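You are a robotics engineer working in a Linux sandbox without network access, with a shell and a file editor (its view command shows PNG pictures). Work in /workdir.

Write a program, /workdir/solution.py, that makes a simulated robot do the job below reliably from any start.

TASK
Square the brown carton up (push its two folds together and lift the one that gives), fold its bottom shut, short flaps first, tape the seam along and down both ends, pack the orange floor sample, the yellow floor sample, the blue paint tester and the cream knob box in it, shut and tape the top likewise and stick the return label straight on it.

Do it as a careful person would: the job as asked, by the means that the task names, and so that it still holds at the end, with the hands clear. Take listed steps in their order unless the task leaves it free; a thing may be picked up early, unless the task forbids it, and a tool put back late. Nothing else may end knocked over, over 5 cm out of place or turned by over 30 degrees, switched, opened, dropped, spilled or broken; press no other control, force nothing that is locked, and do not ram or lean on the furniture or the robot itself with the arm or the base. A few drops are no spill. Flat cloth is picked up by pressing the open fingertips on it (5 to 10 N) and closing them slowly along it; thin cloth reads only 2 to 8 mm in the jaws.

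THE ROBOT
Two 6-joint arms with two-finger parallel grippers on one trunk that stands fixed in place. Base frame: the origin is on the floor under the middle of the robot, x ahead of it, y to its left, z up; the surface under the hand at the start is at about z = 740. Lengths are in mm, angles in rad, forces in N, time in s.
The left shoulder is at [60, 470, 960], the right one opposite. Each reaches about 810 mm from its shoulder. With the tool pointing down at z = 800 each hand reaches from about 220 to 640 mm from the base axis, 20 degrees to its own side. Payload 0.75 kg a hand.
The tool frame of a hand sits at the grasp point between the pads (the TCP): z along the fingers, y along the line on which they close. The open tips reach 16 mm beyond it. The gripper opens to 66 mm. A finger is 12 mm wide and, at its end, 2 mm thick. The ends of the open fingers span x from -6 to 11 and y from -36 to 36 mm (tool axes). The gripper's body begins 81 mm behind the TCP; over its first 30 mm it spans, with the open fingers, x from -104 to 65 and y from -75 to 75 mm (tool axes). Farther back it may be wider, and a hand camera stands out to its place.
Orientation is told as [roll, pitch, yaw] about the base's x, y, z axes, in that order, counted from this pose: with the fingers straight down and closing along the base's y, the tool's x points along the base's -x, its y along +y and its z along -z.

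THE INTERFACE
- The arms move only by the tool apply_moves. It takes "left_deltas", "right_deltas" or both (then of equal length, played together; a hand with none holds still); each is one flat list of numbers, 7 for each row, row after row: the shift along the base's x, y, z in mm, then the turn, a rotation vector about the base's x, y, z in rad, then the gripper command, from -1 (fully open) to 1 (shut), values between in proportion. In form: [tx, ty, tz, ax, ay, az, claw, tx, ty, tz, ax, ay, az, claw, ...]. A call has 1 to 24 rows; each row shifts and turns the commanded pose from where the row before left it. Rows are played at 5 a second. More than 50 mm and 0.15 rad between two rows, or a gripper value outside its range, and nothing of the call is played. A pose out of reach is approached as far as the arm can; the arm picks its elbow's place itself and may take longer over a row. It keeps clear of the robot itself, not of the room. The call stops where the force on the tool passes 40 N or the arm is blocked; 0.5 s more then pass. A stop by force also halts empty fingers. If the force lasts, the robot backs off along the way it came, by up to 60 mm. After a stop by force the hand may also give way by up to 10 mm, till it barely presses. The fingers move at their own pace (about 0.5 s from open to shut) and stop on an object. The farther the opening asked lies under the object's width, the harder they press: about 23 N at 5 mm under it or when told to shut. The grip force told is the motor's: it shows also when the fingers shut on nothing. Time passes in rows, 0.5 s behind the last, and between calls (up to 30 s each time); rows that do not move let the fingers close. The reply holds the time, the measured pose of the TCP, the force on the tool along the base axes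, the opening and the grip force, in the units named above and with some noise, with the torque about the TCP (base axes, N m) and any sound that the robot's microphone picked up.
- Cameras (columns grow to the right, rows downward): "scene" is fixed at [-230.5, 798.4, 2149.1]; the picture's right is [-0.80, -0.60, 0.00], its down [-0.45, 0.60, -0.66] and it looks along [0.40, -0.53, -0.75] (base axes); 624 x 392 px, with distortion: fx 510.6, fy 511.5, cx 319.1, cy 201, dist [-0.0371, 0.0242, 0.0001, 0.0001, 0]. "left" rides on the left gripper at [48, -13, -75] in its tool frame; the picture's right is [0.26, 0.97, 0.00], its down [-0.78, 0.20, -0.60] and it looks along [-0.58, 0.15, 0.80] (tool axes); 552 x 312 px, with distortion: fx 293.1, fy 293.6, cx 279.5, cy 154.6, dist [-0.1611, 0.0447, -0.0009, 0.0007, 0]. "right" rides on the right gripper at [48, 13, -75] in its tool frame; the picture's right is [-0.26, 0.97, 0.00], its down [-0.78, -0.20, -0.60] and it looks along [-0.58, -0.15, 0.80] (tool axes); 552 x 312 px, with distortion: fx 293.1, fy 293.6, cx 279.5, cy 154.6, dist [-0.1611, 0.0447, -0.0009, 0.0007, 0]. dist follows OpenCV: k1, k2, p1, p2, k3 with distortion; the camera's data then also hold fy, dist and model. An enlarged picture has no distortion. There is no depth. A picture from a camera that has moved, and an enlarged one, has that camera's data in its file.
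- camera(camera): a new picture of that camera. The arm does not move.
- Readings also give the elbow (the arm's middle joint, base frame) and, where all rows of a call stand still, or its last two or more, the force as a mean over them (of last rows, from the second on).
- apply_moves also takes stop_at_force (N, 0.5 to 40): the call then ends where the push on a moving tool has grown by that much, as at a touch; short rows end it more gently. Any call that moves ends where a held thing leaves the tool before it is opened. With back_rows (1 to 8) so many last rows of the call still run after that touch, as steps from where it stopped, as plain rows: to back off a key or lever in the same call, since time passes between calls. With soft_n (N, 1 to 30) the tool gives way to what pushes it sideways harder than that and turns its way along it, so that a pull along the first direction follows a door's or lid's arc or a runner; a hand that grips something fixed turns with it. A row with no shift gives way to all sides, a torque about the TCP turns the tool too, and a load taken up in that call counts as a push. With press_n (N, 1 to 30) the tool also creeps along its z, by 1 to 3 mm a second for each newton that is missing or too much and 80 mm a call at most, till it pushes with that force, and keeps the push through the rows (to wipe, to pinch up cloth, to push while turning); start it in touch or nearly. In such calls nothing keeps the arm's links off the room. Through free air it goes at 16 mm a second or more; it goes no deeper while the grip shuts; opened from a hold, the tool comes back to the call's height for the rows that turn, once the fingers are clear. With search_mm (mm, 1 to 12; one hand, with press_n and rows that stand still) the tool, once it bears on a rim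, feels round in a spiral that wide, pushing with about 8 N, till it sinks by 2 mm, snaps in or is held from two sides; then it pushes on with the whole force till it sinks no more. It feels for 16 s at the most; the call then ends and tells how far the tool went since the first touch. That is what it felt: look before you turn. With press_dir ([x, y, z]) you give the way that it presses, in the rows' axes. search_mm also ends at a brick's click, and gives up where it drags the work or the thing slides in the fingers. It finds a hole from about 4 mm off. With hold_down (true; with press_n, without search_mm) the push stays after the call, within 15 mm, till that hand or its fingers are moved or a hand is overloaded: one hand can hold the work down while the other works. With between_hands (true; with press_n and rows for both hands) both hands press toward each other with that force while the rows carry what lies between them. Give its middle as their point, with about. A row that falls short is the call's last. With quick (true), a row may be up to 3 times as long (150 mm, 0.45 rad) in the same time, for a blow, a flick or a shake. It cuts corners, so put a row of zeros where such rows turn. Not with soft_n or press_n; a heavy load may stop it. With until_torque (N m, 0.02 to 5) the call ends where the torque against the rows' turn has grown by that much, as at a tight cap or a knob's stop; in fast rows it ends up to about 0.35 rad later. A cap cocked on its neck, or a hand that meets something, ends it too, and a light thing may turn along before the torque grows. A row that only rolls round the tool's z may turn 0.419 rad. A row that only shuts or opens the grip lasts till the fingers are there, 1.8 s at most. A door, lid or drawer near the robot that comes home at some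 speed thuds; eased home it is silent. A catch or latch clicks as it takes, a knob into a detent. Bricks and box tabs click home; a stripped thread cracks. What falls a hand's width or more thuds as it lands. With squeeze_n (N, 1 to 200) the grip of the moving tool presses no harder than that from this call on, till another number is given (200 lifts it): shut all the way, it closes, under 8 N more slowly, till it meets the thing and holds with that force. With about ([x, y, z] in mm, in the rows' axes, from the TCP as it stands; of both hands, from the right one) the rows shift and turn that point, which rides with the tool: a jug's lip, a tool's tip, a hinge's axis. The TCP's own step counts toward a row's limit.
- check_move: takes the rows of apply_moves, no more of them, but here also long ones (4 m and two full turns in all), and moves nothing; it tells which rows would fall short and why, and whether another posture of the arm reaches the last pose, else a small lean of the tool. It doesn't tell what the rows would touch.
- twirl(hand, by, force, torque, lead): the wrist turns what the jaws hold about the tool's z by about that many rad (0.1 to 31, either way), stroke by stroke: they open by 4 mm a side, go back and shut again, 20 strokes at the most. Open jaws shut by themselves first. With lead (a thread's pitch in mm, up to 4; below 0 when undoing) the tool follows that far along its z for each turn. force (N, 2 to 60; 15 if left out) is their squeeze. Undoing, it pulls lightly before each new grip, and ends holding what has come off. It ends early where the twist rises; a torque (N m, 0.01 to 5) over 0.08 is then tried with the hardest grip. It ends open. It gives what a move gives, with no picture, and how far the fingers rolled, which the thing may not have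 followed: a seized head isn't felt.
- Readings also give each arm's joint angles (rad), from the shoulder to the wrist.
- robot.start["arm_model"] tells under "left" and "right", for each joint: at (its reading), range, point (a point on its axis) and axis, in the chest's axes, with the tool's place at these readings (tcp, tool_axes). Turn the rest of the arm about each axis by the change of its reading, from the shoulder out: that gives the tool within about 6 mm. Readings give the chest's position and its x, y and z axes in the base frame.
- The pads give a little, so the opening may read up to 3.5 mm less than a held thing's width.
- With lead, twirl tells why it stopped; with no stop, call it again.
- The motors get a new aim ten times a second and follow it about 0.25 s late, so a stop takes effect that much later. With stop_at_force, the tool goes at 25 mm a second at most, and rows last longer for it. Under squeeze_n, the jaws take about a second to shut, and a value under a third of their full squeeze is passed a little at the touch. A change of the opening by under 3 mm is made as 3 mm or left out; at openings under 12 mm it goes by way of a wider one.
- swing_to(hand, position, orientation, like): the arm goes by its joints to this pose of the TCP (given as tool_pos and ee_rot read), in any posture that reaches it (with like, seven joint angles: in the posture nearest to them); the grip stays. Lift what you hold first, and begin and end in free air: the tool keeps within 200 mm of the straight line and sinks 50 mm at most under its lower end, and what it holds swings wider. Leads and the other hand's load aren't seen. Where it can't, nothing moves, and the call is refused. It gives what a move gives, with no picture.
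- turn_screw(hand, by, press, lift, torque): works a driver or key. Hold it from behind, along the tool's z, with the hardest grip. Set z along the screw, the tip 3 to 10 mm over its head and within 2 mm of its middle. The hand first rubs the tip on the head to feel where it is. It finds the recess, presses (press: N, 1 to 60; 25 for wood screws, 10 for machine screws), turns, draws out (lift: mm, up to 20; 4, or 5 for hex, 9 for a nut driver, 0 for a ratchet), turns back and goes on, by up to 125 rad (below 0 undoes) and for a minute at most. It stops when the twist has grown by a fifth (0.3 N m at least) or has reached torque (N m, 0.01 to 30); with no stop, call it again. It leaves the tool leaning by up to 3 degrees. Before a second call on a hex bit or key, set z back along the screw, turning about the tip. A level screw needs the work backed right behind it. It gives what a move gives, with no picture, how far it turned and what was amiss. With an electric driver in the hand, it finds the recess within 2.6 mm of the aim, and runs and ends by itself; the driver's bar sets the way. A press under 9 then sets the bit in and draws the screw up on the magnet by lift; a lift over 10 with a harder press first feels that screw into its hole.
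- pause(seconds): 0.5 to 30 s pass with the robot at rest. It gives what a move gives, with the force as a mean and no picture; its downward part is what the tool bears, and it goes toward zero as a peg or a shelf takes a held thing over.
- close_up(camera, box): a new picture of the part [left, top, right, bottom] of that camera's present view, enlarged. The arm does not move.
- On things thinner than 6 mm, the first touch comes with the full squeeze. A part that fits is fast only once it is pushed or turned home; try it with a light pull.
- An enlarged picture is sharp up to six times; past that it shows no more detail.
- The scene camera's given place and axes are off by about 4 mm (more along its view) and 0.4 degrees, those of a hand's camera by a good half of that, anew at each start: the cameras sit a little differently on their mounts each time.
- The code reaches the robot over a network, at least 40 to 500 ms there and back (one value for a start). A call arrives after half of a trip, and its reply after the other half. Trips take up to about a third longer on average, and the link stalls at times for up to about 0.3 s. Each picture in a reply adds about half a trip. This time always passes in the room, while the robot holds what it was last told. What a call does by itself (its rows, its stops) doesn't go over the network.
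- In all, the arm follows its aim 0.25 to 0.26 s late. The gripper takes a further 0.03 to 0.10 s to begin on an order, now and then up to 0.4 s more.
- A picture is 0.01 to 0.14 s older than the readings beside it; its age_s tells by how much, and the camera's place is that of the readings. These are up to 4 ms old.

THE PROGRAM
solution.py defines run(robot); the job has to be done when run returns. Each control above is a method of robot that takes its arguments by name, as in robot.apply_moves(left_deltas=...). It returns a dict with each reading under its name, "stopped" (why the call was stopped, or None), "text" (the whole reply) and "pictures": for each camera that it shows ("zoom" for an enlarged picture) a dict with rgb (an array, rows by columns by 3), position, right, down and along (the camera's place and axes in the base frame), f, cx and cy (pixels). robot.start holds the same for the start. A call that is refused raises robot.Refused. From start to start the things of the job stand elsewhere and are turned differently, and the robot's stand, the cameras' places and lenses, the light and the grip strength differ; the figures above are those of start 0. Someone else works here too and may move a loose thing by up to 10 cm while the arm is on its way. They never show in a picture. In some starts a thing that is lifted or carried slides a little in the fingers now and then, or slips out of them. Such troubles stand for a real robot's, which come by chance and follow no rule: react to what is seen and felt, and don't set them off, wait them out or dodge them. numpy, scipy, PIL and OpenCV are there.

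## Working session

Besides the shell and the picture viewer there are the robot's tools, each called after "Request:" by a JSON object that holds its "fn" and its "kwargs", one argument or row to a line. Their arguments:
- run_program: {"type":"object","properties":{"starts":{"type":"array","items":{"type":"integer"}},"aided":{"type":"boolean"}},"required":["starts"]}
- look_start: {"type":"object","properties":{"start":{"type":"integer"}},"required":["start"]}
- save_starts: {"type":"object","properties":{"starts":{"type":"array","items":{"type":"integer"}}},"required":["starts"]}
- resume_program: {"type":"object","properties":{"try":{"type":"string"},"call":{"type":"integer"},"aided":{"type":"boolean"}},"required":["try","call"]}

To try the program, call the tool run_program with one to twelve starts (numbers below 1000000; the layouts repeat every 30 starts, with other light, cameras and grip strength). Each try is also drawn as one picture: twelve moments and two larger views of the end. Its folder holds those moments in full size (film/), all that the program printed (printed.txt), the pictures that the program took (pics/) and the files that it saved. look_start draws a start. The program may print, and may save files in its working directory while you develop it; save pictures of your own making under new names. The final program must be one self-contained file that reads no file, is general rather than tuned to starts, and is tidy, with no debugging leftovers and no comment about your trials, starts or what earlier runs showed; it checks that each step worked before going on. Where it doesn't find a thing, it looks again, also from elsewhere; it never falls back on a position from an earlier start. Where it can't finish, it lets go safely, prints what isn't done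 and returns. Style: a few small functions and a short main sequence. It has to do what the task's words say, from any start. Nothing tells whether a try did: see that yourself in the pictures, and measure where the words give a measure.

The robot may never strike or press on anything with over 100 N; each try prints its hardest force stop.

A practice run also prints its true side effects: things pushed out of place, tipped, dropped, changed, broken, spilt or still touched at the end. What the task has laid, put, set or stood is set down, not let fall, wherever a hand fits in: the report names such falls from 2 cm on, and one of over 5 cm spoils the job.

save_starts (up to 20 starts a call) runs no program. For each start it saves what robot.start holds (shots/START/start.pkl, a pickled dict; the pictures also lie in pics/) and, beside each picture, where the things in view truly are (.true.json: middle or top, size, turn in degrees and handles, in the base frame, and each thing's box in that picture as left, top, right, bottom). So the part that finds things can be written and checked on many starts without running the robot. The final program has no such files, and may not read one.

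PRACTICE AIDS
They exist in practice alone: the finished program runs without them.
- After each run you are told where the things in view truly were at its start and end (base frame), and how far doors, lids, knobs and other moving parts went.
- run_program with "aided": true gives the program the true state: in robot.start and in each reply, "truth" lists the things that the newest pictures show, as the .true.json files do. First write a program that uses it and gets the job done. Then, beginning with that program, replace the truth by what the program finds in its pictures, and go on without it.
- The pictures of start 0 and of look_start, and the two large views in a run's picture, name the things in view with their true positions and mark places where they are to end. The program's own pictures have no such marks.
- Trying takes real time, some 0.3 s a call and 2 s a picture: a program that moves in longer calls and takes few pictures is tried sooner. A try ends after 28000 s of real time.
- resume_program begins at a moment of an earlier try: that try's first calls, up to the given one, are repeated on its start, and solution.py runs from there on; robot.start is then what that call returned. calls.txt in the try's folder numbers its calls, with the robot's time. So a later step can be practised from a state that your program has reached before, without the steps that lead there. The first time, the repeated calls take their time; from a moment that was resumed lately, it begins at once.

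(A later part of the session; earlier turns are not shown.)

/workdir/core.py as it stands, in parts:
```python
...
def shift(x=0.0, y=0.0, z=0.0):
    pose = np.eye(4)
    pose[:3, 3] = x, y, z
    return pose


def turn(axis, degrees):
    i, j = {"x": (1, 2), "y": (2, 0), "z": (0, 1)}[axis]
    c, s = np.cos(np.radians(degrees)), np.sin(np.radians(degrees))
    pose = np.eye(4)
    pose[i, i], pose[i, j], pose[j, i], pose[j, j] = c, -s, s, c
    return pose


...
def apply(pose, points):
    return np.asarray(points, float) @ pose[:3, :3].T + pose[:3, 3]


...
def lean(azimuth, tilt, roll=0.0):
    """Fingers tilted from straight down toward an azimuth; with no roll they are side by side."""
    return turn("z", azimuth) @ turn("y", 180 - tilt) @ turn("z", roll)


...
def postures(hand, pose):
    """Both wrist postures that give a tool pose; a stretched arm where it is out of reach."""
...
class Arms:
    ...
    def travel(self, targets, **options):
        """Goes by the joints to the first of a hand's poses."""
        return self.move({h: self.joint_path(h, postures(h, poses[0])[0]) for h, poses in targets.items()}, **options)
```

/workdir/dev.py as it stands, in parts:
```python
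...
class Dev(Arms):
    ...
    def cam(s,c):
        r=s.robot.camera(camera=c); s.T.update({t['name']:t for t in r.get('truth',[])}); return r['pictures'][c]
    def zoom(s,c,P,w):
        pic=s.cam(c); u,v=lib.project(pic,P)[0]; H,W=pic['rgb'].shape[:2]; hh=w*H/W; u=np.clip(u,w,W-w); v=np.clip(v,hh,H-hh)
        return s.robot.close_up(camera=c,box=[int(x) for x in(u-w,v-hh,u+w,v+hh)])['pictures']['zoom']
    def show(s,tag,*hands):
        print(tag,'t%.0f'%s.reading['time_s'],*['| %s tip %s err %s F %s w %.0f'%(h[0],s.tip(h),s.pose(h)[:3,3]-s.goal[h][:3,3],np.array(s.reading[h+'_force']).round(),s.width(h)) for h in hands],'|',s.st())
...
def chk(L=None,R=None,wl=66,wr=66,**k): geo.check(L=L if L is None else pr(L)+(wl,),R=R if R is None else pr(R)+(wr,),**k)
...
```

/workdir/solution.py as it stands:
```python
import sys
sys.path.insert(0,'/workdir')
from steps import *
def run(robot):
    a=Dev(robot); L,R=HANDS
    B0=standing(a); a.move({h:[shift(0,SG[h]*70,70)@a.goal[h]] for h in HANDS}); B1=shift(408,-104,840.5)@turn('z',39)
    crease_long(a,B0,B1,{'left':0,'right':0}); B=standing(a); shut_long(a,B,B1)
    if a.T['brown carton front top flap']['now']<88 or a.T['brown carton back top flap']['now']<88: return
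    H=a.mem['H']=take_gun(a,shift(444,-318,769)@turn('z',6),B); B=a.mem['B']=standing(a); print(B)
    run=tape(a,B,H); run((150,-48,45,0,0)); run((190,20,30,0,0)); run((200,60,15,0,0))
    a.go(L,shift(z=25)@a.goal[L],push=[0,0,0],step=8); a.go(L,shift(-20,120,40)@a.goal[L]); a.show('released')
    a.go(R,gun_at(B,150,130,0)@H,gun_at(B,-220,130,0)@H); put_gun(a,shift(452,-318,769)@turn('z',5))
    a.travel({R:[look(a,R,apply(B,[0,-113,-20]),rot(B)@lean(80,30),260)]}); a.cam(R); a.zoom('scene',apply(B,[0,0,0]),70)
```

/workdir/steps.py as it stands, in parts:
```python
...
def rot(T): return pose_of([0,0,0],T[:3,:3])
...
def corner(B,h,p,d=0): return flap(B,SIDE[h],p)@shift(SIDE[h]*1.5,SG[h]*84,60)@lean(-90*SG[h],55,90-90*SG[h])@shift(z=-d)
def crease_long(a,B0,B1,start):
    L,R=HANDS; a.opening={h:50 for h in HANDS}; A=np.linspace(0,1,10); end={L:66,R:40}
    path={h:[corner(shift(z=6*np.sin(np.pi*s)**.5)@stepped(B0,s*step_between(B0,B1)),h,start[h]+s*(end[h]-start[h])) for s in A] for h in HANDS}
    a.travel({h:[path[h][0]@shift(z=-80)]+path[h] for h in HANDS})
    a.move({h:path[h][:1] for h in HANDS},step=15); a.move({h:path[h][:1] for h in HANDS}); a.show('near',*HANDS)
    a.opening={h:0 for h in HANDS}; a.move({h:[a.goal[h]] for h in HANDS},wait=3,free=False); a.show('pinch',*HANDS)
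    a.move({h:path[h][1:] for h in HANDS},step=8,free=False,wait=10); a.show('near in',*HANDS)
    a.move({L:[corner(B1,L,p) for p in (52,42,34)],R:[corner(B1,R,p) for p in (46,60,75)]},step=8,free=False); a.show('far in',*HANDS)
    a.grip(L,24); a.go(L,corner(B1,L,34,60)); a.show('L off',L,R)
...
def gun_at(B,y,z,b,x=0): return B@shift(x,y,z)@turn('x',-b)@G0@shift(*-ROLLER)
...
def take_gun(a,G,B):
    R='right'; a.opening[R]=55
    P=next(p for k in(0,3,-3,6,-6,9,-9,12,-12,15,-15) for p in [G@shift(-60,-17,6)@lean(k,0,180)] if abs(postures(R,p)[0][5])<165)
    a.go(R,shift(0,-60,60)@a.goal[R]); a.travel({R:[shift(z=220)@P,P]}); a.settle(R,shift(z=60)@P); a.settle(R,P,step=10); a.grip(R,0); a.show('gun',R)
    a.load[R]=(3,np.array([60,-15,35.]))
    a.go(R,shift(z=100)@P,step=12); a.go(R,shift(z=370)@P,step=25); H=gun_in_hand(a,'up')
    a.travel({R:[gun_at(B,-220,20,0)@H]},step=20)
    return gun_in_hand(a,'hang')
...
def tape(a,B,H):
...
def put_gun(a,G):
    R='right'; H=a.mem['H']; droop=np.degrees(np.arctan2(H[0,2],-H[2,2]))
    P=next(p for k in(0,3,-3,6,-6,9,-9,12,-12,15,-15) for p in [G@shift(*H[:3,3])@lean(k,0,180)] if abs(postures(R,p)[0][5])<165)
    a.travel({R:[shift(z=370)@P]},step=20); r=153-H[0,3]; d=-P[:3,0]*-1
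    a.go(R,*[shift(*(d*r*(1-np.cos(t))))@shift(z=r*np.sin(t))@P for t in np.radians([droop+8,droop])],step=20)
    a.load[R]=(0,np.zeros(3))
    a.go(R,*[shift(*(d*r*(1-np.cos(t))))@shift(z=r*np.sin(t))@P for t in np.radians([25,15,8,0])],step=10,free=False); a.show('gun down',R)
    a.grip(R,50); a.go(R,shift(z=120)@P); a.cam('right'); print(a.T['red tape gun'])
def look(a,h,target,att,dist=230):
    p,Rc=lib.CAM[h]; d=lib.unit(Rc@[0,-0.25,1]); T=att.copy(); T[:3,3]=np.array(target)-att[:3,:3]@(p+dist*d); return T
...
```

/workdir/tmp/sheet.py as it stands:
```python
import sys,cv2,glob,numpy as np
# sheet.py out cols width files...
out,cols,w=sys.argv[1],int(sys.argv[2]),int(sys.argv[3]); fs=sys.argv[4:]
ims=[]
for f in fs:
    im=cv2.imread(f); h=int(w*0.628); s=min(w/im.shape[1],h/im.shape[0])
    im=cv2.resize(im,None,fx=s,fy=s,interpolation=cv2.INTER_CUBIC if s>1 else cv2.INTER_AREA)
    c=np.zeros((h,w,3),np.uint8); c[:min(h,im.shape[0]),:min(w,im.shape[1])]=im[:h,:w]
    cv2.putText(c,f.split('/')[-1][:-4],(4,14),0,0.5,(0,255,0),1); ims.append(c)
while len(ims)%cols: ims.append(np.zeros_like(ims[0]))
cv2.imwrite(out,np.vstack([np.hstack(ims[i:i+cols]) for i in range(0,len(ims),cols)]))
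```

```bash
cd /workdir; cat lib.py | head -120
```

```text
import numpy as np, cv2
from scipy.spatial.transform import Rotation as Rot
R0=np.diag([-1.,1,-1])
np.set_printoptions(precision=1,suppress=True,linewidth=200)
def unit(v):
    v=np.array(v,float); return v/np.linalg.norm(v)
def rot(v): return Rot.from_rotvec(np.array(v,float)).as_matrix()
def rvec(R): return Rot.from_matrix(R).as_rotvec()
def rpy(r,p,y): return Rot.from_euler('xyz',[r,p,y],degrees=True).as_matrix()@R0
def frame(z,y=None,x=None):
    z=unit(z)
    if y is not None:
        y=np.array(y,float); y=unit(y-z*(y@z)); x=np.cross(y,z)
    else:
        x=np.array(x,float); x=unit(x-z*(x@z)); y=np.cross(z,x)
    return np.column_stack([x,y,z])
class Bot:
    def __init__(s,robot):
        s.robot=robot; s.r=robot.start; s.cmd={}; s.grip={}
        for h in('left','right'):
            s.cmd[h]=s.pose(h); s.grip[h]=-1.0 if s.r[h+'_gripper_width']>60 else 1.0
    def pose(s,h):
        return np.array(s.r[h+'_tool_pos'],float), Rot.from_euler('xyz',s.r[h+'_ee_rot']).as_matrix()@R0
    def show(s,tag=''):
        for h in('left','right'):
            p,R=s.pose(h); cp,cR=s.cmd[h]
            print(tag,h[0],'t%.0f'%s.r['time_s'],p,'err',p-cp,np.degrees(rvec(R@cR.T)),'F',s.r[h+'_force'],'w',s.r[h+'_gripper_width'],s.r['stopped'] or '')
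    def go(s,left=None,right=None,step=45,ang=0.14,grip={},hold=0,**kw):
        T={h:t for h,t in(('left',left),('right',right)) if t is not None}
        n=1
        for h,(p,R) in T.items():
            cp,cR=s.cmd[h]
            n=max(n,int(np.ceil(np.linalg.norm(np.array(p)-cp)/step)),int(np.ceil(np.linalg.norm(rvec(R@cR.T))/ang)))
        s.grip.update(grip)
        rows={h:[list((np.array(p)-s.cmd[h][0])/n)+list(rvec(R@s.cmd[h][1].T)/n)+[s.grip[h]]]*n+[[0]*6+[s.grip[h]]]*hold for h,(p,R) in T.items()}
        for i in range(0,n+hold,24):
            s.r=s.robot.apply_moves(**{h+'_deltas':[float(x) for r in rows[h][i:i+24] for x in r] for h in T},**kw)
            if s.r['stopped']: break
        for h,(p,R) in T.items(): s.cmd[h]=(np.array(p,float),R) if not s.r['stopped'] else s.pose(h)
        return s.r
    def swing(s,h,p,R,like=None):
        kw={} if like is None else {'like':like}
        s.r=s.robot.swing_to(hand=h,position=[float(x) for x in p],orientation=[float(x) for x in Rot.from_matrix(R@R0).as_euler('xyz')],**kw)
        s.cmd[h]=(np.array(p,float),R)
    def cam(s,c): 
        r=s.robot.camera(camera=c); s.truth={t['name']:t for t in r.get('truth',[])}
        return r['pictures'][c]
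    def zoom(s,c,box): return s.robot.close_up(camera=c,box=[int(x) for x in box])['pictures']['zoom']
def project(pic,P):
    P=np.atleast_2d(np.array(P,float))-pic['position']
    z=P@pic['along']; x=P@pic['right']/z; y=P@pic['down']/z
    if 'dist' in pic:
        k1,k2,p1,p2,k3=pic['dist']; r2=x*x+y*y; k=1+k1*r2+k2*r2*r2+k3*r2**3
        x,y=x*k+2*p1*x*y+p2*(r2+2*x*x),y*k+p1*(r2+2*y*y)+2*p2*x*y
    return np.column_stack([pic['f']*x+pic['cx'],pic.get('fy',pic['f'])*y+pic['cy']])

CAM={'left':(np.array([48,-13,-75.]),np.array([[0.26,0.97,0],[-0.78,0.20,-0.60],[-0.58,0.15,0.80]]).T),
     'right':(np.array([48,13,-75.]),np.array([[-0.26,0.97,0],[-0.78,-0.20,-0.60],[-0.58,-0.15,0.80]]).T)}
def aim(h,target,dist,R,up=0.2):
    """TCP pose with orientation R that puts target in the upper middle of the picture at dist."""
    c,A=CAM[h]; d=R@unit(A[:,2]-up*A[:,1])
    return np.array(target,float)-d*dist-R@c,R
def zoom_at(b,c,P,w):
    pic=b.cam(c); u,v=project(pic,P)[0]; H,W=pic['rgb'].shape[:2]; hh=w*H/W
    u=np.clip(u,w,W-w); v=np.clip(v,hh,H-hh)
    return b.zoom(c,[u-w,v-hh,u+w,v+hh])

SH={'left':np.array([60,470,960.]),'right':np.array([60,-470,960.])}
UP,OFF,FORE,HAND=305.85,0.1959,300.,199.8
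LO=np.array([-2.96,-1.73,0.12,-2.96,-1.75,-2.96]); HI=np.array([2.96,1.135,3.02,2.96,2.11,2.96])
def Rz(a): return rot([0,0,a])
def Ry(a): return rot([0,a,0])
def Rx(a): return rot([a,0,0])
def q6(h,q7):
    q=np.array(q7,float)[[0,1,3,4,5,6]]
    return q*([-1,1,1,-1,1,-1] if h=='left' else 1)
def q7(h,q):
    q=np.array(q)*([-1,1,1,-1,1,-1] if h=='left' else 1)
    return [float(x) for x in np.insert(q,2,0)]
def fk(h,q,all=False):
    A=Rz(q[0]); e=SH[h]+A@Ry(q[1]+OFF)@[0,0,UP]; B=A@Ry(q[1]+q[2]); w=e+B@[0,0,FORE]
    R=B@Rz(q[3])@Ry(q[4])@Rz(q[5]); p=w+R[:,2]*HAND
    return (p,R,e,w) if all else (p,R)
def ik(h,p,R):
    """both wrist branches [q(pitch>0), q(pitch<0)], and reach of the wrist"""
    w=np.array(p,float)-R[:,2]*HAND-SH[h]; d=np.linalg.norm(w); dd=min(d,UP+FORE-1e-6)
    q0=np.arctan2(w[1],w[0]); r=np.hypot(w[0],w[1])
    el=np.pi-np.arccos((UP**2+FORE**2-dd*dd)/(2*UP*FORE))
    q1=np.arctan2(r,w[2])-np.arccos((UP**2+dd*dd-FORE**2)/(2*UP*dd))-OFF; q2=el+OFF
    M=(Rz(q0)@Ry(q1+q2)).T@R
    q4=np.arccos(np.clip(M[2,2],-1,1)); q3=np.arctan2(M[1,2],M[0,2]); q5=np.arctan2(M[2,1],-M[2,0])
    wrap=lambda a:(a+np.pi)%(2*np.pi)-np.pi
    return [np.array([q0,q1,q2,q3,q4,q5]),np.array([q0,q1,q2,wrap(q3+np.pi),-q4,wrap(q5+np.pi)])],d
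def reach(h,p,R):
    qs,d=ik(h,p,R); q=qs[0]
    return 'd=%.0f q=%s%s'%(d,np.round(np.degrees(q)),'' if d<600 and (q>LO).all() and (q<HI).all() else ' !!')

def best_q(h,p,R,near=None):
    qs,d=ik(h,p,R)
    if near is None: return qs[0]
    return min(qs,key=lambda q:np.abs(q-near).sum())
def tip(p,R,side=0,w=66): return (np.array(p,float)-R@[2,side*w/2,16],R)
def lean(az,tilt,roll=0):
    """fingers tilted from straight down by tilt toward azimuth az; roll 0: big block ahead/up, fingers side by side"""
    return Rz(np.radians(az))@Ry(-np.radians(tilt))@R0@Rz(np.radians(roll))
def _play(s,paths,grip={},hold=0,step=45,ang=0.14,**kw):
    """paths: hand -> list of (p,R) waypoints, equally long"""
    s.grip.update(grip); rows={h:[] for h in paths}; cur={h:s.cmd[h] for h in paths}
    for k in range(len(next(iter(paths.values())))):
        n=1
        for h in paths:
            p,R=paths[h][k][:2]; p=np.array(p,float)
            d=ik(h,p,R)[1]
            if d>602: print('REACH',h,p,d)
            n=max(n,int(np.ceil(np.linalg.norm(p-cur[h][0])/step)),int(np.ceil(np.linalg.norm(rvec(R@cur[h][1].T))/ang)))
        for h in paths:
            p,R=paths[h][k][:2]; p=np.array(p,float)
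            if len(paths[h][k])>2: s.grip[h]=paths[h][k][2]
            rows[h]+=[list((p-cur[h][0])/n)+list(rvec(R@cur[h][1].T)/n)+[s.grip[h]]]*n; cur[h]=(np.array(p,float),R)
    for h in paths: rows[h]+=[[0]*6+[s.grip[h]]]*hold
```

```bash
cd /workdir; ls runs/069_start20/film runs/069_start20/pics | head -40; cat tmp/v.sh; sh tmp/v.sh 069 2 700 'film/10*' 'film/11*' 'film/09*' 'film/end*'; tail -20 runs/069_start20/calls.txt | cut -c1-150
```

```text
runs/069_start20/film:
00_541s.png
01_541s.png
02_565s.png
03_565s.png
04_565s.png
05_565s.png
06_589s.png
07_589s.png
08_589s.png
09_589s.png
10_601s.png
11_601s.png

runs/069_start20/pics:
377_scene.json
377_scene.png
388_scene.json
388_scene.png
#!/bin/bash
# v.sh run cols width pattern...  -> tmp/a.png
d=$(ls -d /workdir/runs/$1*); c=$2; w=$3; shift 3; f=""
for p in "$@"; do f="$f $(ls $d/$p)"; done
python3 /workdir/tmp/sheet.py /workdir/tmp/a.png $c $w $f
310 561.1 s camera
311 563.9 s apply_moves
312 565.1 s apply_moves
313 565.2 s camera
314 566.6 s apply_moves
315 572.0 s apply_moves
316 573.8 s apply_moves
317 574.5 s apply_moves
318 575.9 s apply_moves
319 581.3 s apply_moves
320 584.5 s apply_moves
321 586.8 s apply_moves
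322 588.2 s apply_moves
323 589.4 s apply_moves
324 589.4 s camera
325 592.6 s apply_moves
326 595.4 s apply_moves
327 597.1 s apply_moves
328 598.9 s apply_moves
329 600.9 s apply_movesls: cannot access '/workdir/runs/069_start20/film/end*': No such file or directory
```

View /workdir/tmp/a.png

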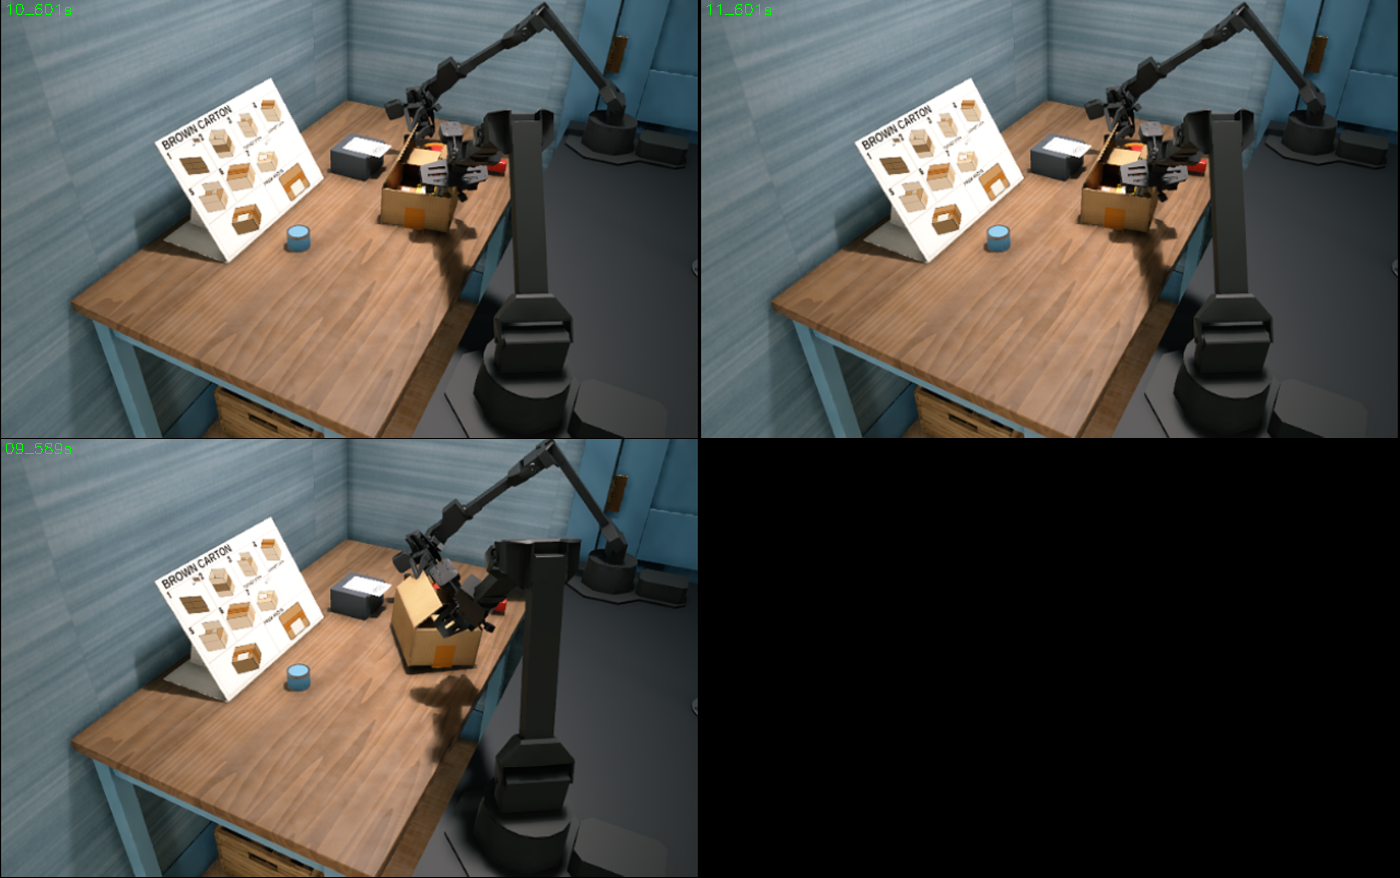

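```bash
cd /workdir; grep -n "near\|pinch\|far in\|L off" runs/068_start20/printed.txt | cut -c1-260 | tail -8; grep -n "near in\|far in\|L off" runs/060_start20/printed.txt | cut -c1-260
```

```text
2:near t550 | l tip [378.7 198.9 865.9] err [-3.8 -1.1  0.2] F [-4.  2.  1.] w 66 | r tip [ 381.  -102.7  866.2] err [-1.4 -0.7  0.5] F [-4. -2.  2.] w 66 | [464.0, 49.0, 792.0] -90.0 90  btf:-1 lbf:90 lw:88 rbf:90 rtf:-2 rw:88
8:near t575 | l tip [300.6 122.  892.6] err [ 0.6 -0.1 -0.6] F [-4.  4.  1.] w 50 | r tip [463.5 -18.2 897.2] err [0.4 1.5 0.7] F [-6. -4.  1.] w 50 | [463.0, 50.0, 792.0] -90.0 90  lbf:90 ltf:93 lw:88 rbf:90 rtf:93 rw:88
9:pinch t576 | l tip [299.3 120.4 892.6] err [-0.6 -1.6 -0.6] F [-4.  2.  2.] w 2 | r tip [464.2 -18.9 896.9] err [1.2 0.8 0.4] F [-5. -2.  1.] w 2 | [464.0, 49.0, 792.0] -91.0 90  btf:2 ftf:1 lbf:90 ltf:93 lw:88 rbf:90 rtf:93 rw:88
10:near in t585 | l tip [329.6 -73.  861.9] err [-5.4 -2.6 -3.1] F [-5.  5.  4.] w 2 | r tip [ 488.8 -127.8  886.7] err [0.3 0.6 1.3] F [-7. -2.  1.] w 3 | [472.0, -55.0, 792.0] -52.0 90  bbf:90 btf:64 ftf:36 lbf:90 ltf:93 lw:88 rbf:90 rtf:93 rw:88
11:far in t587 | l tip [318.  -84.4 883.7] err [-3.  -2.7 -1.8] F [-1.  2.  0.] w 2 | r tip [ 477.3 -139.4  867.7] err [ 0.3 -1.8  0.8] F [3. 1. 1.] w 3 | [473.0, -56.0, 793.0] -52.0 90  btf:35 fbf:90 ftf:62 lbf:90 ltf:93 lw:88 rbf:90 rtf:93 rw:88
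12:L off t590 | l tip [308.6 -29.  905.6] err [ 3.4  2.3 -8.3] F [ 1. -5. -2.] w 24 | r tip [ 477.2 -139.7  867.3] err [ 0.2 -2.1  0.4] F [1. 1. 2.] w 2 | [473.0, -56.0, 792.0] -52.0 90  bbf:90 btf:33 fbf:90 ftf:63 ltf:93 lw:88 rbf:90 rtf:93 rw:88
13:L near t593 | l tip [ 341.2 -102.4  898.5] err [-2.8 -2.8  1.8] F [ 2. -2.  2.] w 66 | r tip [ 476.8 -139.9  866.8] err [-0.2 -2.3 -0.1] F [1. 1. 1.] w 2 | [473.0, -56.0, 792.0] -52.0 90  bbf:90 btf:33 fbf:90 ftf:63 ltf:93 lw:88 rbf:90 rtf:93 rw:88
3:near in t203 | l tip [328.2 -74.5 944.7] err [-6.8 -4.1  2.2] F [-0. -2.  4.] w 2 | r tip [ 489.4 -129.7  960.9] err [ 0.7 -1.4 -1.9] F [-0.  1.  5.] w 2 | [341.0, -159.0, 876.0] -52.0 92  bbf:40 fbf:63 ftf:1 lbf:94 lw:88 rbf:94 rw:88
4:far in t205 | l tip [317.7 -83.6 962.9] err [-3.3 -2.   0. ] F [-1. -1. -0.] w 2 | r tip [ 478.5 -140.3  943.4] err [ 1.3 -2.7 -1. ] F [3. 1. 3.] w 2 | [342.0, -157.0, 871.0] -52.0 90  bbf:64 btf:2 fbf:35 lbf:94 lw:88 rbf:94 rw:88
5:L off t208 | l tip [307.7 -30.4 989.5] err [ 2.4  0.9 -1.9] F [ 2. -5. -1.] w 24 | r tip [ 478.1 -140.5  943.1] err [ 0.9 -2.9 -1.3] F [ 1. -0.  4.] w 2 | [341.0, -157.0, 871.0] -52.0 90  bbf:65 btf:2 fbf:33 lbf:94 lw:88 rbf:94 rw:88
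```

```bash
cd /workdir; cat > tmp/t.py <<'E'
import sys; sys.path.insert(0,'/workdir')
from steps import *
B1=shift(408,-104,840.5)@turn('z',39)
for p in (0,20,40,46,53,60,67,75,90):
    print(p,postures('right',corner(B1,'right',p))[0],postures('left',corner(B1,'left',p))[0])
for pl,pr_ in((66,40),(52,46),(42,60),(34,75)):
    chk(L=corner(B1,'left',pl),R=corner(B1,'right',pr_),wl=3,wr=3)
E
python3 tmp/t.py; cat geo.py; ls runs/069_start20; cat fake.py | head -60
```

```text
0 [ 21.6  73.3  11.2  55.  107.4  84.5] [-73.4  30.6  93.8  81.6  18.4 -94.5]
20 [19.8 50.5 58.3 57.3 84.6 47.2] [-66.1  28.8  99.4 166.4   5.8 168.7]
40 [17.8 43.3 78.6 68.8 74.2 16.1] [ -59.1   31.   102.9 -138.5   22.1  102.2]
46 [17.2 42.6 82.8 73.1 72.8  6.5] [ -57.3   32.4  103.4 -136.6   27.8   96.9]
53 [16.6 42.5 86.9 78.1 72.2 -4.7] [ -55.4   34.4  103.8 -135.8   34.4   92. ]
60 [ 16.   43.2  90.   83.1  72.7 -15.6] [ -53.8   36.8  103.8 -135.8   40.9   87.8]
67 [ 15.6  44.5  92.2  87.7  74.2 -26.2] [ -52.5   39.6  103.4 -136.3   47.2   83.9]
75 [ 15.2  46.9  93.5  92.4  76.9 -37.5] [ -51.3   43.1  102.6 -137.3   54.1   79.7]
90 [ 14.8  53.   92.5  99.   83.9 -56. ] [ -50.5   50.3  100.  -140.6   66.2   71.7]
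 l d=420 q=[ -53.   39.  103. -136.   46.   84.] [] r d=504 q=[18. 43. 79. 69. 74. 16.] [] LR []
 l d=419 q=[ -56.   34.  104. -136.   33.   93.] [] r d=491 q=[17. 43. 83. 73. 73.  6.] [] LR []
 l d=421 q=[ -59.   31.  103. -138.   24.  100.] [] r d=468 q=[ 16.  43.  90.  83.  73. -16.] [] LR []
 l d=425 q=[ -61.   30.  102. -143.   16.  110.] [] r d=456 q=[ 15.  47.  94.  92.  77. -37.] [] LR []
from lib import *
def box(lo,hi,p=np.zeros(3),R=np.eye(3)):
    lo,hi=np.minimum(lo,hi).astype(float),np.maximum(lo,hi).astype(float); return (np.array(p)+R@(lo+hi)/2,R,(hi-lo)/2)
def hand_boxes(h,p,R,w=66):
    B={}; s=-13 if h=='left' else 13
    for k in(1,-1):
        for i,(z0,z1) in enumerate(((16,8),(8,-4),(-4,-20),(-20,-38),(-38,-55),(-55,-81))):
            a=min((16-(z0+z1)/2)/71,1)
            B['f%+d_%d'%(k,i)]=box([-4-18*a,k*w/2,z0],[8+19*a,k*(w/2+2+26*a),z1],p,R)
    B['rail']=box([-35,-75,-105],[25,75,-81],p,R); B['body']=box([-35,-35,-215],[35,35,-105],p,R)
    B['d405']=box([-108,-22,-140],[-62,22,-83],p,R); B['brk']=box([-70,-22,-140],[-30,22,-115],p,R); B['cam']=box([35,s-14,-92],[65,s+14,-62],p,R)
    return B
def link(a,b,r):
    d=b-a; return ((a+b)/2,frame(d,y=np.cross(d,[0.01,0.02,1])),np.array([r,r,np.linalg.norm(d)/2]))
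def arm_boxes(h,p,R,w=66):
    B=hand_boxes(h,p,R,w); q=ik(h,p,R)[0][0]; _,_,e,wr=fk(h,q,True)
    B['fore']=link(e,wr,28); B['upper']=link(SH[h],e,35); return B
def carton_boxes(p,R,th=90,bot=(0,0,0,0),top=(0,0,0,0)):
    """frame: origin middle of front wall's inner face, x=u, y=v (toward top), z into the carton; flaps: front,right,back,left"""
    t=np.radians(th); e=np.array([np.cos(t),0,np.sin(t)]); A=np.array([-110.,0,0]); C=-A; B={}
    for n,a,b,k in zip(('front','right','back','left'),(A,C,C+160*e,A+160*e),(C,C+160*e,A+160*e,A),range(4)):
        L=np.linalg.norm(b-a); x=(b-a)/L; W=R@np.column_stack([x,[0,1,0],np.cross(x,[0,1,0])]); o=p+R@(a+b)/2; hv=50.5 if k%2==0 else 47
        B[n]=box([-L/2,-hv,-3],[L/2,hv,0],o,W)
        for s,nm,an in((-1,'b',bot),(1,'t',top)):
            B[n+'_'+nm]=box([-L/2+3,0,-3],[L/2-3,80*s,0],o+W@[0,s*hv,0],W@Rx(s*np.radians(an[k])))
    return B
def gap(a,b):
    """separating-axis lower bound of the distance of two boxes"""
    ax=np.vstack([a[1].T,b[1].T,np.cross(a[1].T[:,None],b[1].T[None]).reshape(-1,3),(b[0]-a[0])[None]]); n=np.linalg.norm(ax,axis=1); ax=ax[n>1e-6]/n[n>1e-6,None]
    return (np.abs(ax@(b[0]-a[0]))-np.abs(ax@a[1])@a[2]-np.abs(ax@b[1])@b[2]).max()
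def near(A,B,lim=15,skip=()):
    out=[(round(gap(a,b)),i,j) for i,a in A.items() for j,b in B.items() if np.linalg.norm(a[0]-b[0])<np.linalg.norm(a[2])+np.linalg.norm(b[2])+lim and not any(s in i+':'+j for s in skip)]
    return sorted(o for o in out if o[0]<lim)[:3]
ROOM={'table':box([250,-700,700],[900,700,740]),'platform':box([-200,-700,500],[175,700,822])}
def check(L=None,R=None,things={},tag='',lim=15,skip=('_0:','_1:')):
    S={}; txt=tag
    for h,t in(('left',L),('right',R)):
        if t is None: continue
        S[h]=arm_boxes(h,*t); txt+=' %s %s %s'%(h[0],reach(h,*t[:2]),near(S[h],{**ROOM,**things},lim,skip))
    if len(S)==2: txt+=' LR %s'%near(S['left'],S['right'],30)
    print(txt)
calls.txt
film
film.png
pics
printed.txt
solution.py
"""offline stand-in for the robot: plays rows on the kinematic model and reports the tightest joints / gaps"""
from dev import *
import dev
class Fake:
    def __init__(s,q={'left':[-52,6,79,0,96,-52],'right':[40,-6,97,0,90,40]},truth=()):
        s.q={h:np.array(q[h],float) for h in HANDS}; s.w={h:66. for h in HANDS}; s.t=0.; s.truth=list(truth); s.things=lambda:{}; s.start=s.read(); s.n=0
    def read(s):
        r={'time_s':s.t,'stopped':None,'text':'','truth':s.truth,'pictures':{'scene':None,'left':None,'right':None}}
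        for h in HANDS:
            T=links(h,s.q[h])[2]; q=np.radians(s.q[h]*([-1,1,1,-1,1,-1] if h=='left' else 1))
            r.update({h+'_tool_pos':T[:3,3],h+'_ee_rot':Rotation.from_matrix((T@turn('y',180))[:3,:3]).as_euler('xyz'),h+'_joint angles':np.insert(q,2,0),h+'_gripper_width':s.w[h],h+'_force':np.zeros(3)})
        return r
    def apply_moves(s,**k):
        s.n+=1; rows={h:np.reshape(k[h+'_deltas'],(-1,7)) for h in HANDS if h+'_deltas' in k}; worst={}
        for i in range(len(next(iter(rows.values())))):
            for h in rows:
                T=stepped(links(h,s.q[h])[2],rows[h][i,:6]); q=nearest_posture(h,T,s.q[h]); q=s.q[h]+(q-s.q[h]+180)%360-180; s.q[h]=q; s.w[h]=33*(1-rows[h][i,6])
                if joint_room(q)<6: worst[h]=min(worst.get(h,(99,)),(round(joint_room(q)),str(q.round())))
            s.t+=0.2
            if i%2==0:
                S={h:geo.arm_boxes(h,*pr(links(h,s.q[h])[2]),s.w[h]) for h in HANDS}
                for key,g in [(h+'-room',geo.near(S[h],{**geo.ROOM,**s.things()},8,('_0:','_1:'))) for h in rows]+[('LR',geo.near(S['left'],S['right'],12))]:
                    if g: worst[key]=min(worst.get(key,(99,)),g[0])
        if worst: print('   call',s.n,worst)
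        return s.read()
    def swing_to(s,hand,like,**k):
        s.n+=1; print('   call',s.n,'swing',hand); s.q[hand]=np.degrees(np.delete(like,2))*([-1,1,1,-1,1,-1] if hand=='left' else 1); return s.read()
    def camera(s,camera): return s.read()
    def pause(s,seconds): return s.read()
Dev.save=lambda s:None
Dev.show=lambda s,tag,*h:print(tag,end=' | ')
```

```bash
cd /workdir; sed -i 's/for p in (46,60,75)/for p in (46,58,70)/' steps.py; sed -i 's/shift(408,-104,840.5)@turn(.z.,39)/shift(404,-84,840.5)@turn("z",42)/' solution.py
```

```text
(no output)
```

Request:
{"fn": "resume_program", "kwargs": {
  "try": "068_start20",
  "call": 312,
  "aided": true
}}

```text
start 20: the program ran to its end; ended at 602 s after 18 calls; force stops 0; side effects: sample carton back top is still touched; sample carton front top is still touched; picture: runs/070_start20/film.png
truly, at the start (base frame, mm): brown carton middle [428.0, 70.0, 742.0], turned -90.0 degrees; orange floor sample middle [304.0, 298.0, 750.0], turned 29.0 degrees; brown carton inside top [383.0, 70.0, 823.0], turned -90.0 degrees; yellow floor sample middle [416.0, 275.0, 750.0], turned -92.0 degrees; blue paint tester middle [637.0, 248.0, 760.0], turned 18.0 degrees; cream knob box middle [484.0, 366.0, 759.0], turned -83.0 degrees; return label middle [648.0, -200.0, 815.0], turned -90.0 degrees; brown carton back bottom flap middle [337.0, -90.0, 751.0], turned to 0.0 degrees (shut 90.0, open 0.0); brown carton front bottom flap middle [337.0, 70.0, 742.0], turned to 0.0 degrees (shut 90.0, open 0.0); brown carton back wall middle [428.0, -90.0, 751.0], turned to 178.0 degrees (shut 90.0, open 0.0); brown carton left bottom flap middle [341.0, 100.0, 748.0], turned to 0.0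 degrees (shut 90.0, open 0.0); brown carton left wall middle [428.0, 100.0, 748.0], turned to 2.0 degrees (shut 90.0, open 0.0); brown carton left top flap middle [515.0, 100.0, 748.0], turned to 0.0 degrees (shut 90.0, open 0.0); brown carton back top flap middle [519.0, -90.0, 751.0], turned to 0.0 degrees (shut 90.0, open 0.0); brown carton front top flap middle [519.0, 70.0, 742.0], turned to 0.0 degrees (shut 90.0, open 0.0); red tape gun middle [452.0, -318.0, 769.0], turned 5.0 degrees
truly, at the end (base frame, mm): brown carton middle [469.0, -34.0, 792.0], turned -49.0 degrees; brown carton inside top [407.0, -87.0, 748.0], turned -49.0 degrees; yellow floor sample middle [403.0, -85.0, 757.0], turned -49.0 degrees; blue paint tester middle [628.0, 189.0, 760.0], turned 14.0 degrees; return label middle [648.0, -200.0, 815.0], turned -90.0 degrees; brown carton left top flap middle [363.0, -35.0, 837.0], turned to 93.1 degrees (shut 90.0, open 0.0); brown carton front top flap middle [438.0, -61.0, 843.0], turned to 90.4 degrees (shut 90.0, open 0.0); brown carton back top flap middle [379.0, -118.0, 843.0], turned to 90.4 degrees (shut 90.0, open 0.0); brown carton left wall middle [335.0, -5.0, 792.0], turned to 88.0 degrees (shut 90.0, open 0.0); brown carton right top flap middle [454.0, -144.0, 837.0], turned to 93.2 degrees (shut 90.0, open 0.0); brown carton right wall middle [481.0, -174.0, 792.0], turned to 88.0 degrees (shut 90.0, open 0.0); brown carton front bottom flap middle [438.0, -61.0, 742.0], turned to 90.0 degrees (shut 90.0, open 0.0); brown carton right bottom flap middle [454.0, -144.0, 745.0], turned to 89.7 degrees (shut 90.0, open 0.0); red tape gun middle [444.0, -318.0, 769.0], turned 6.0 degrees; label feeder middle [674.0, -200.0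, 777.0], turned -90.0 degrees; carton leaflet middle [827.0, 110.0, 873.0], turned -90.0 degrees
truly, parts that move: brown carton back bottom flap turns from 90 (shut) to 0 (open) degrees: 0 at the start, 0 to 0 on the way, 0 at the end; brown carton front bottom flap turns from 90 (shut) to 0 (open) degrees: 0 at the start, 0 to 90.2 on the way, 90 at the end; brown carton back wall turns from 90 (shut) to 0 (open) degrees: 178 at the start, 91.9 to 178 on the way, 92 at the end; brown carton left bottom flap turns from 90 (shut) to 0 (open) degrees: 0 at the start, 0 to 89.9 on the way, 89.7 at the end; brown carton left wall turns from 90 (shut) to 0 (open) degrees: 2 at the start, 2 to 88.1 on the way, 88 at the end; brown carton left top flap turns from 90 (shut) to 0 (open) degrees: 0 at the start, 0 to 93.2 on the way, 93.1 at the end; brown carton back top flap turns from 90 (shut) to 0 (open) degrees: 0 at the start, -0.9 to 90.4 on the way, 90.4 at the end; brown carton front top flap turns from 90 (shut) to 0 (open) degrees: 0 at the start, -0.1 to 90.4 on the way, 90.4 at the end
4.  2.  1.] w 50 | r tip [464.3 -18.4 896.4] err [ 1.2  1.3 -0.1] F [-2. -1.  0.] w 50 | [463.0, 50.0, 792.0] -90.0 90  fbf:90 lbf:90 ltf:93 lw:88 rbf:90 rtf:93 rw:88
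pinch t576 | l tip [299.1 120.4 892.3] err [-0.8 -1.6 -0.9] F [-1.  1. -1.] w 2 | r tip [464.  -18.9 896.6] err [0.9 0.8 0.1] F [-4. -1.  1.] w 2 | [464.0, 49.0, 792.0] -91.0 90  btf:2 fbf:90 lbf:90 ltf:93 lw:88 rbf:90 rtf:93 rw:88
near in t585 | l tip [323.3 -57.5 862.4] err [-6.  -3.3 -2.5] F [-4.  5.  4.] w 2 | r tip [ 486.5 -103.9  886.6] err [0.8 0.2 1.2] F [-6. -1.  1.] w 3 | [465.0, -32.0, 792.0] -49.0 90  btf:63 fbf:90 ftf:36 lbf:90 ltf:93 lw:88 rbf:90 rtf:93 rw:88
far in t587 | l tip [311.6 -69.3 883.6] err [-4.4 -3.  -1.9] F [-1.  2. -2.] w 2 | r tip [ 473.5 -117.4  865.5] err [-0.1 -2.4  2.1] F [1. 0. 2.] w 2 | [466.0, -33.0, 794.0] -49.0 91  btf:35 fbf:90 ftf:66 lbf:90 ltf:93 lw:88 rbf:90 rtf:93 rw:88
L off t589 | l tip [300.5 -14.4 907.5] err [ 3.   2.4 -6.4] F [ 2. -6. -3.] w 24 | r tip [ 473.4 -117.4  864.9] err [-0.2 -2.4  1.4] F [0. 1. 2.] w 2 | [466.0, -33.0, 793.0] -49.0 90  btf:33 fbf:90 ftf:66 lbf:90 ltf:93 lw:88 rbf:90 rtf:93 rw:88
!! t591 None ["left hand out of reach, approached as far as the arm can: row 4 (row 4: the arm can't take that pose from this posture; short by 4.0 mm and 0.035 rad)"]
L near t591 | l tip [301.  -27.6 976.9] err [0. 0. 0.] F [-1.  4.  1.] w 66 | r tip [ 473.4 -117.4  864.7] err [-0.2 -2.4  1.2] F [1. 0. 1.] w 2 | [466.0, -33.0, 793.0] -49.0 90  fbf:90 ftf:66 lbf:90 ltf:93 lw:88 rbf:90 rtf:93 rw:88
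58 t597 | l tip [362.3 -65.2 876.8] err [-9.4 -6.9  1.3] F [-3. -2.  7.] w 66 | r tip [ 474.4 -118.4  863.5] err [ 0.7 -3.4 -0. ] F [ 1.  1. -1.] w 2 | [467.0, -34.0, 793.0] -49.0 90  fbf:90 ftf:67 lbf:90 ltf:93 lw:88 rbf:90 rtf:93 rw:88
R open t598 | l tip [363.4 -65.  876.7] err [-8.4 -6.6  1.2] F [-2. -3.  8.] w 66 | r tip [ 475.6 -116.5  867.7] err [ 0.7 -2.7  0.1] F [ 0. -1. -2.] w 28 | [468.0, -34.0, 792.0] -49.0 90  fbf:90 ftf:66 lbf:90 ltf:93 lw:88 rbf:90 rtf:94 rw:88
R off t600 | l tip [365.4 -63.4 876.4] err [-6.4 -5.1  0.9] F [-3.  1.  6.] w 66 | r tip [ 519.  -166.1  885.1] err [ 1.3 -3.3  2.5] F [-6. -1.  2.] w 29 | [469.0, -34.0, 792.0] -49.0 90  fbf:90 ftf:66 lbf:90 ltf:93 lw:88 rbf:90 rtf:93 rw:88
held t602 | l tip [372.  -59.  850.6] err [-5.6 -3.3 -0.6] F [-1. -1. 17.] w 65 | r tip [ 519.2 -165.9  885.1] err [ 1.5 -3.1  2.5] F [-6. -1.  2.] w 29 | [469.0, -34.0, 792.0] -49.0 90  fbf:90 ftf:90 lbf:90 ltf:93 lw:88 rbf:90 rtf:93 rw:88
```

```bash
cd /workdir; tail -3 runs/070_start20/calls.txt; cat > solution.py <<'E'
import sys
sys.path.insert(0,'/workdir')
from steps import *
def run(robot):
    a=Dev(robot); L,R=HANDS
    B=shift(407.5,-87.5,840.5)@turn('z',41)
    H=a.mem['H']=take_gun(a,shift(444,-318,769)@turn('z',6),B); a.mem['B']=B
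    run=tape(a,B,H); run((150,-48,45,0,0)); run((190,20,30,0,0)); run((200,60,15,0,0))
    a.go(L,shift(z=25)@a.goal[L],push=[0,0,0],step=8); a.go(L,shift(-20,120,40)@a.goal[L]); a.show('released')
    a.go(R,gun_at(B,150,130,0)@H,gun_at(B,-220,130,0)@H); put_gun(a,shift(452,-318,769)@turn('z',5))
    a.travel({R:[look(a,R,apply(B,[0,-113,-20]),rot(B)@lean(80,30),260)]}); a.cam(R); a.zoom('scene',apply(B,[0,0,0]),70)
E
```

```text
328 598.5 s apply_moves
329 600.3 s apply_moves
330 602.4 s apply_moves
```

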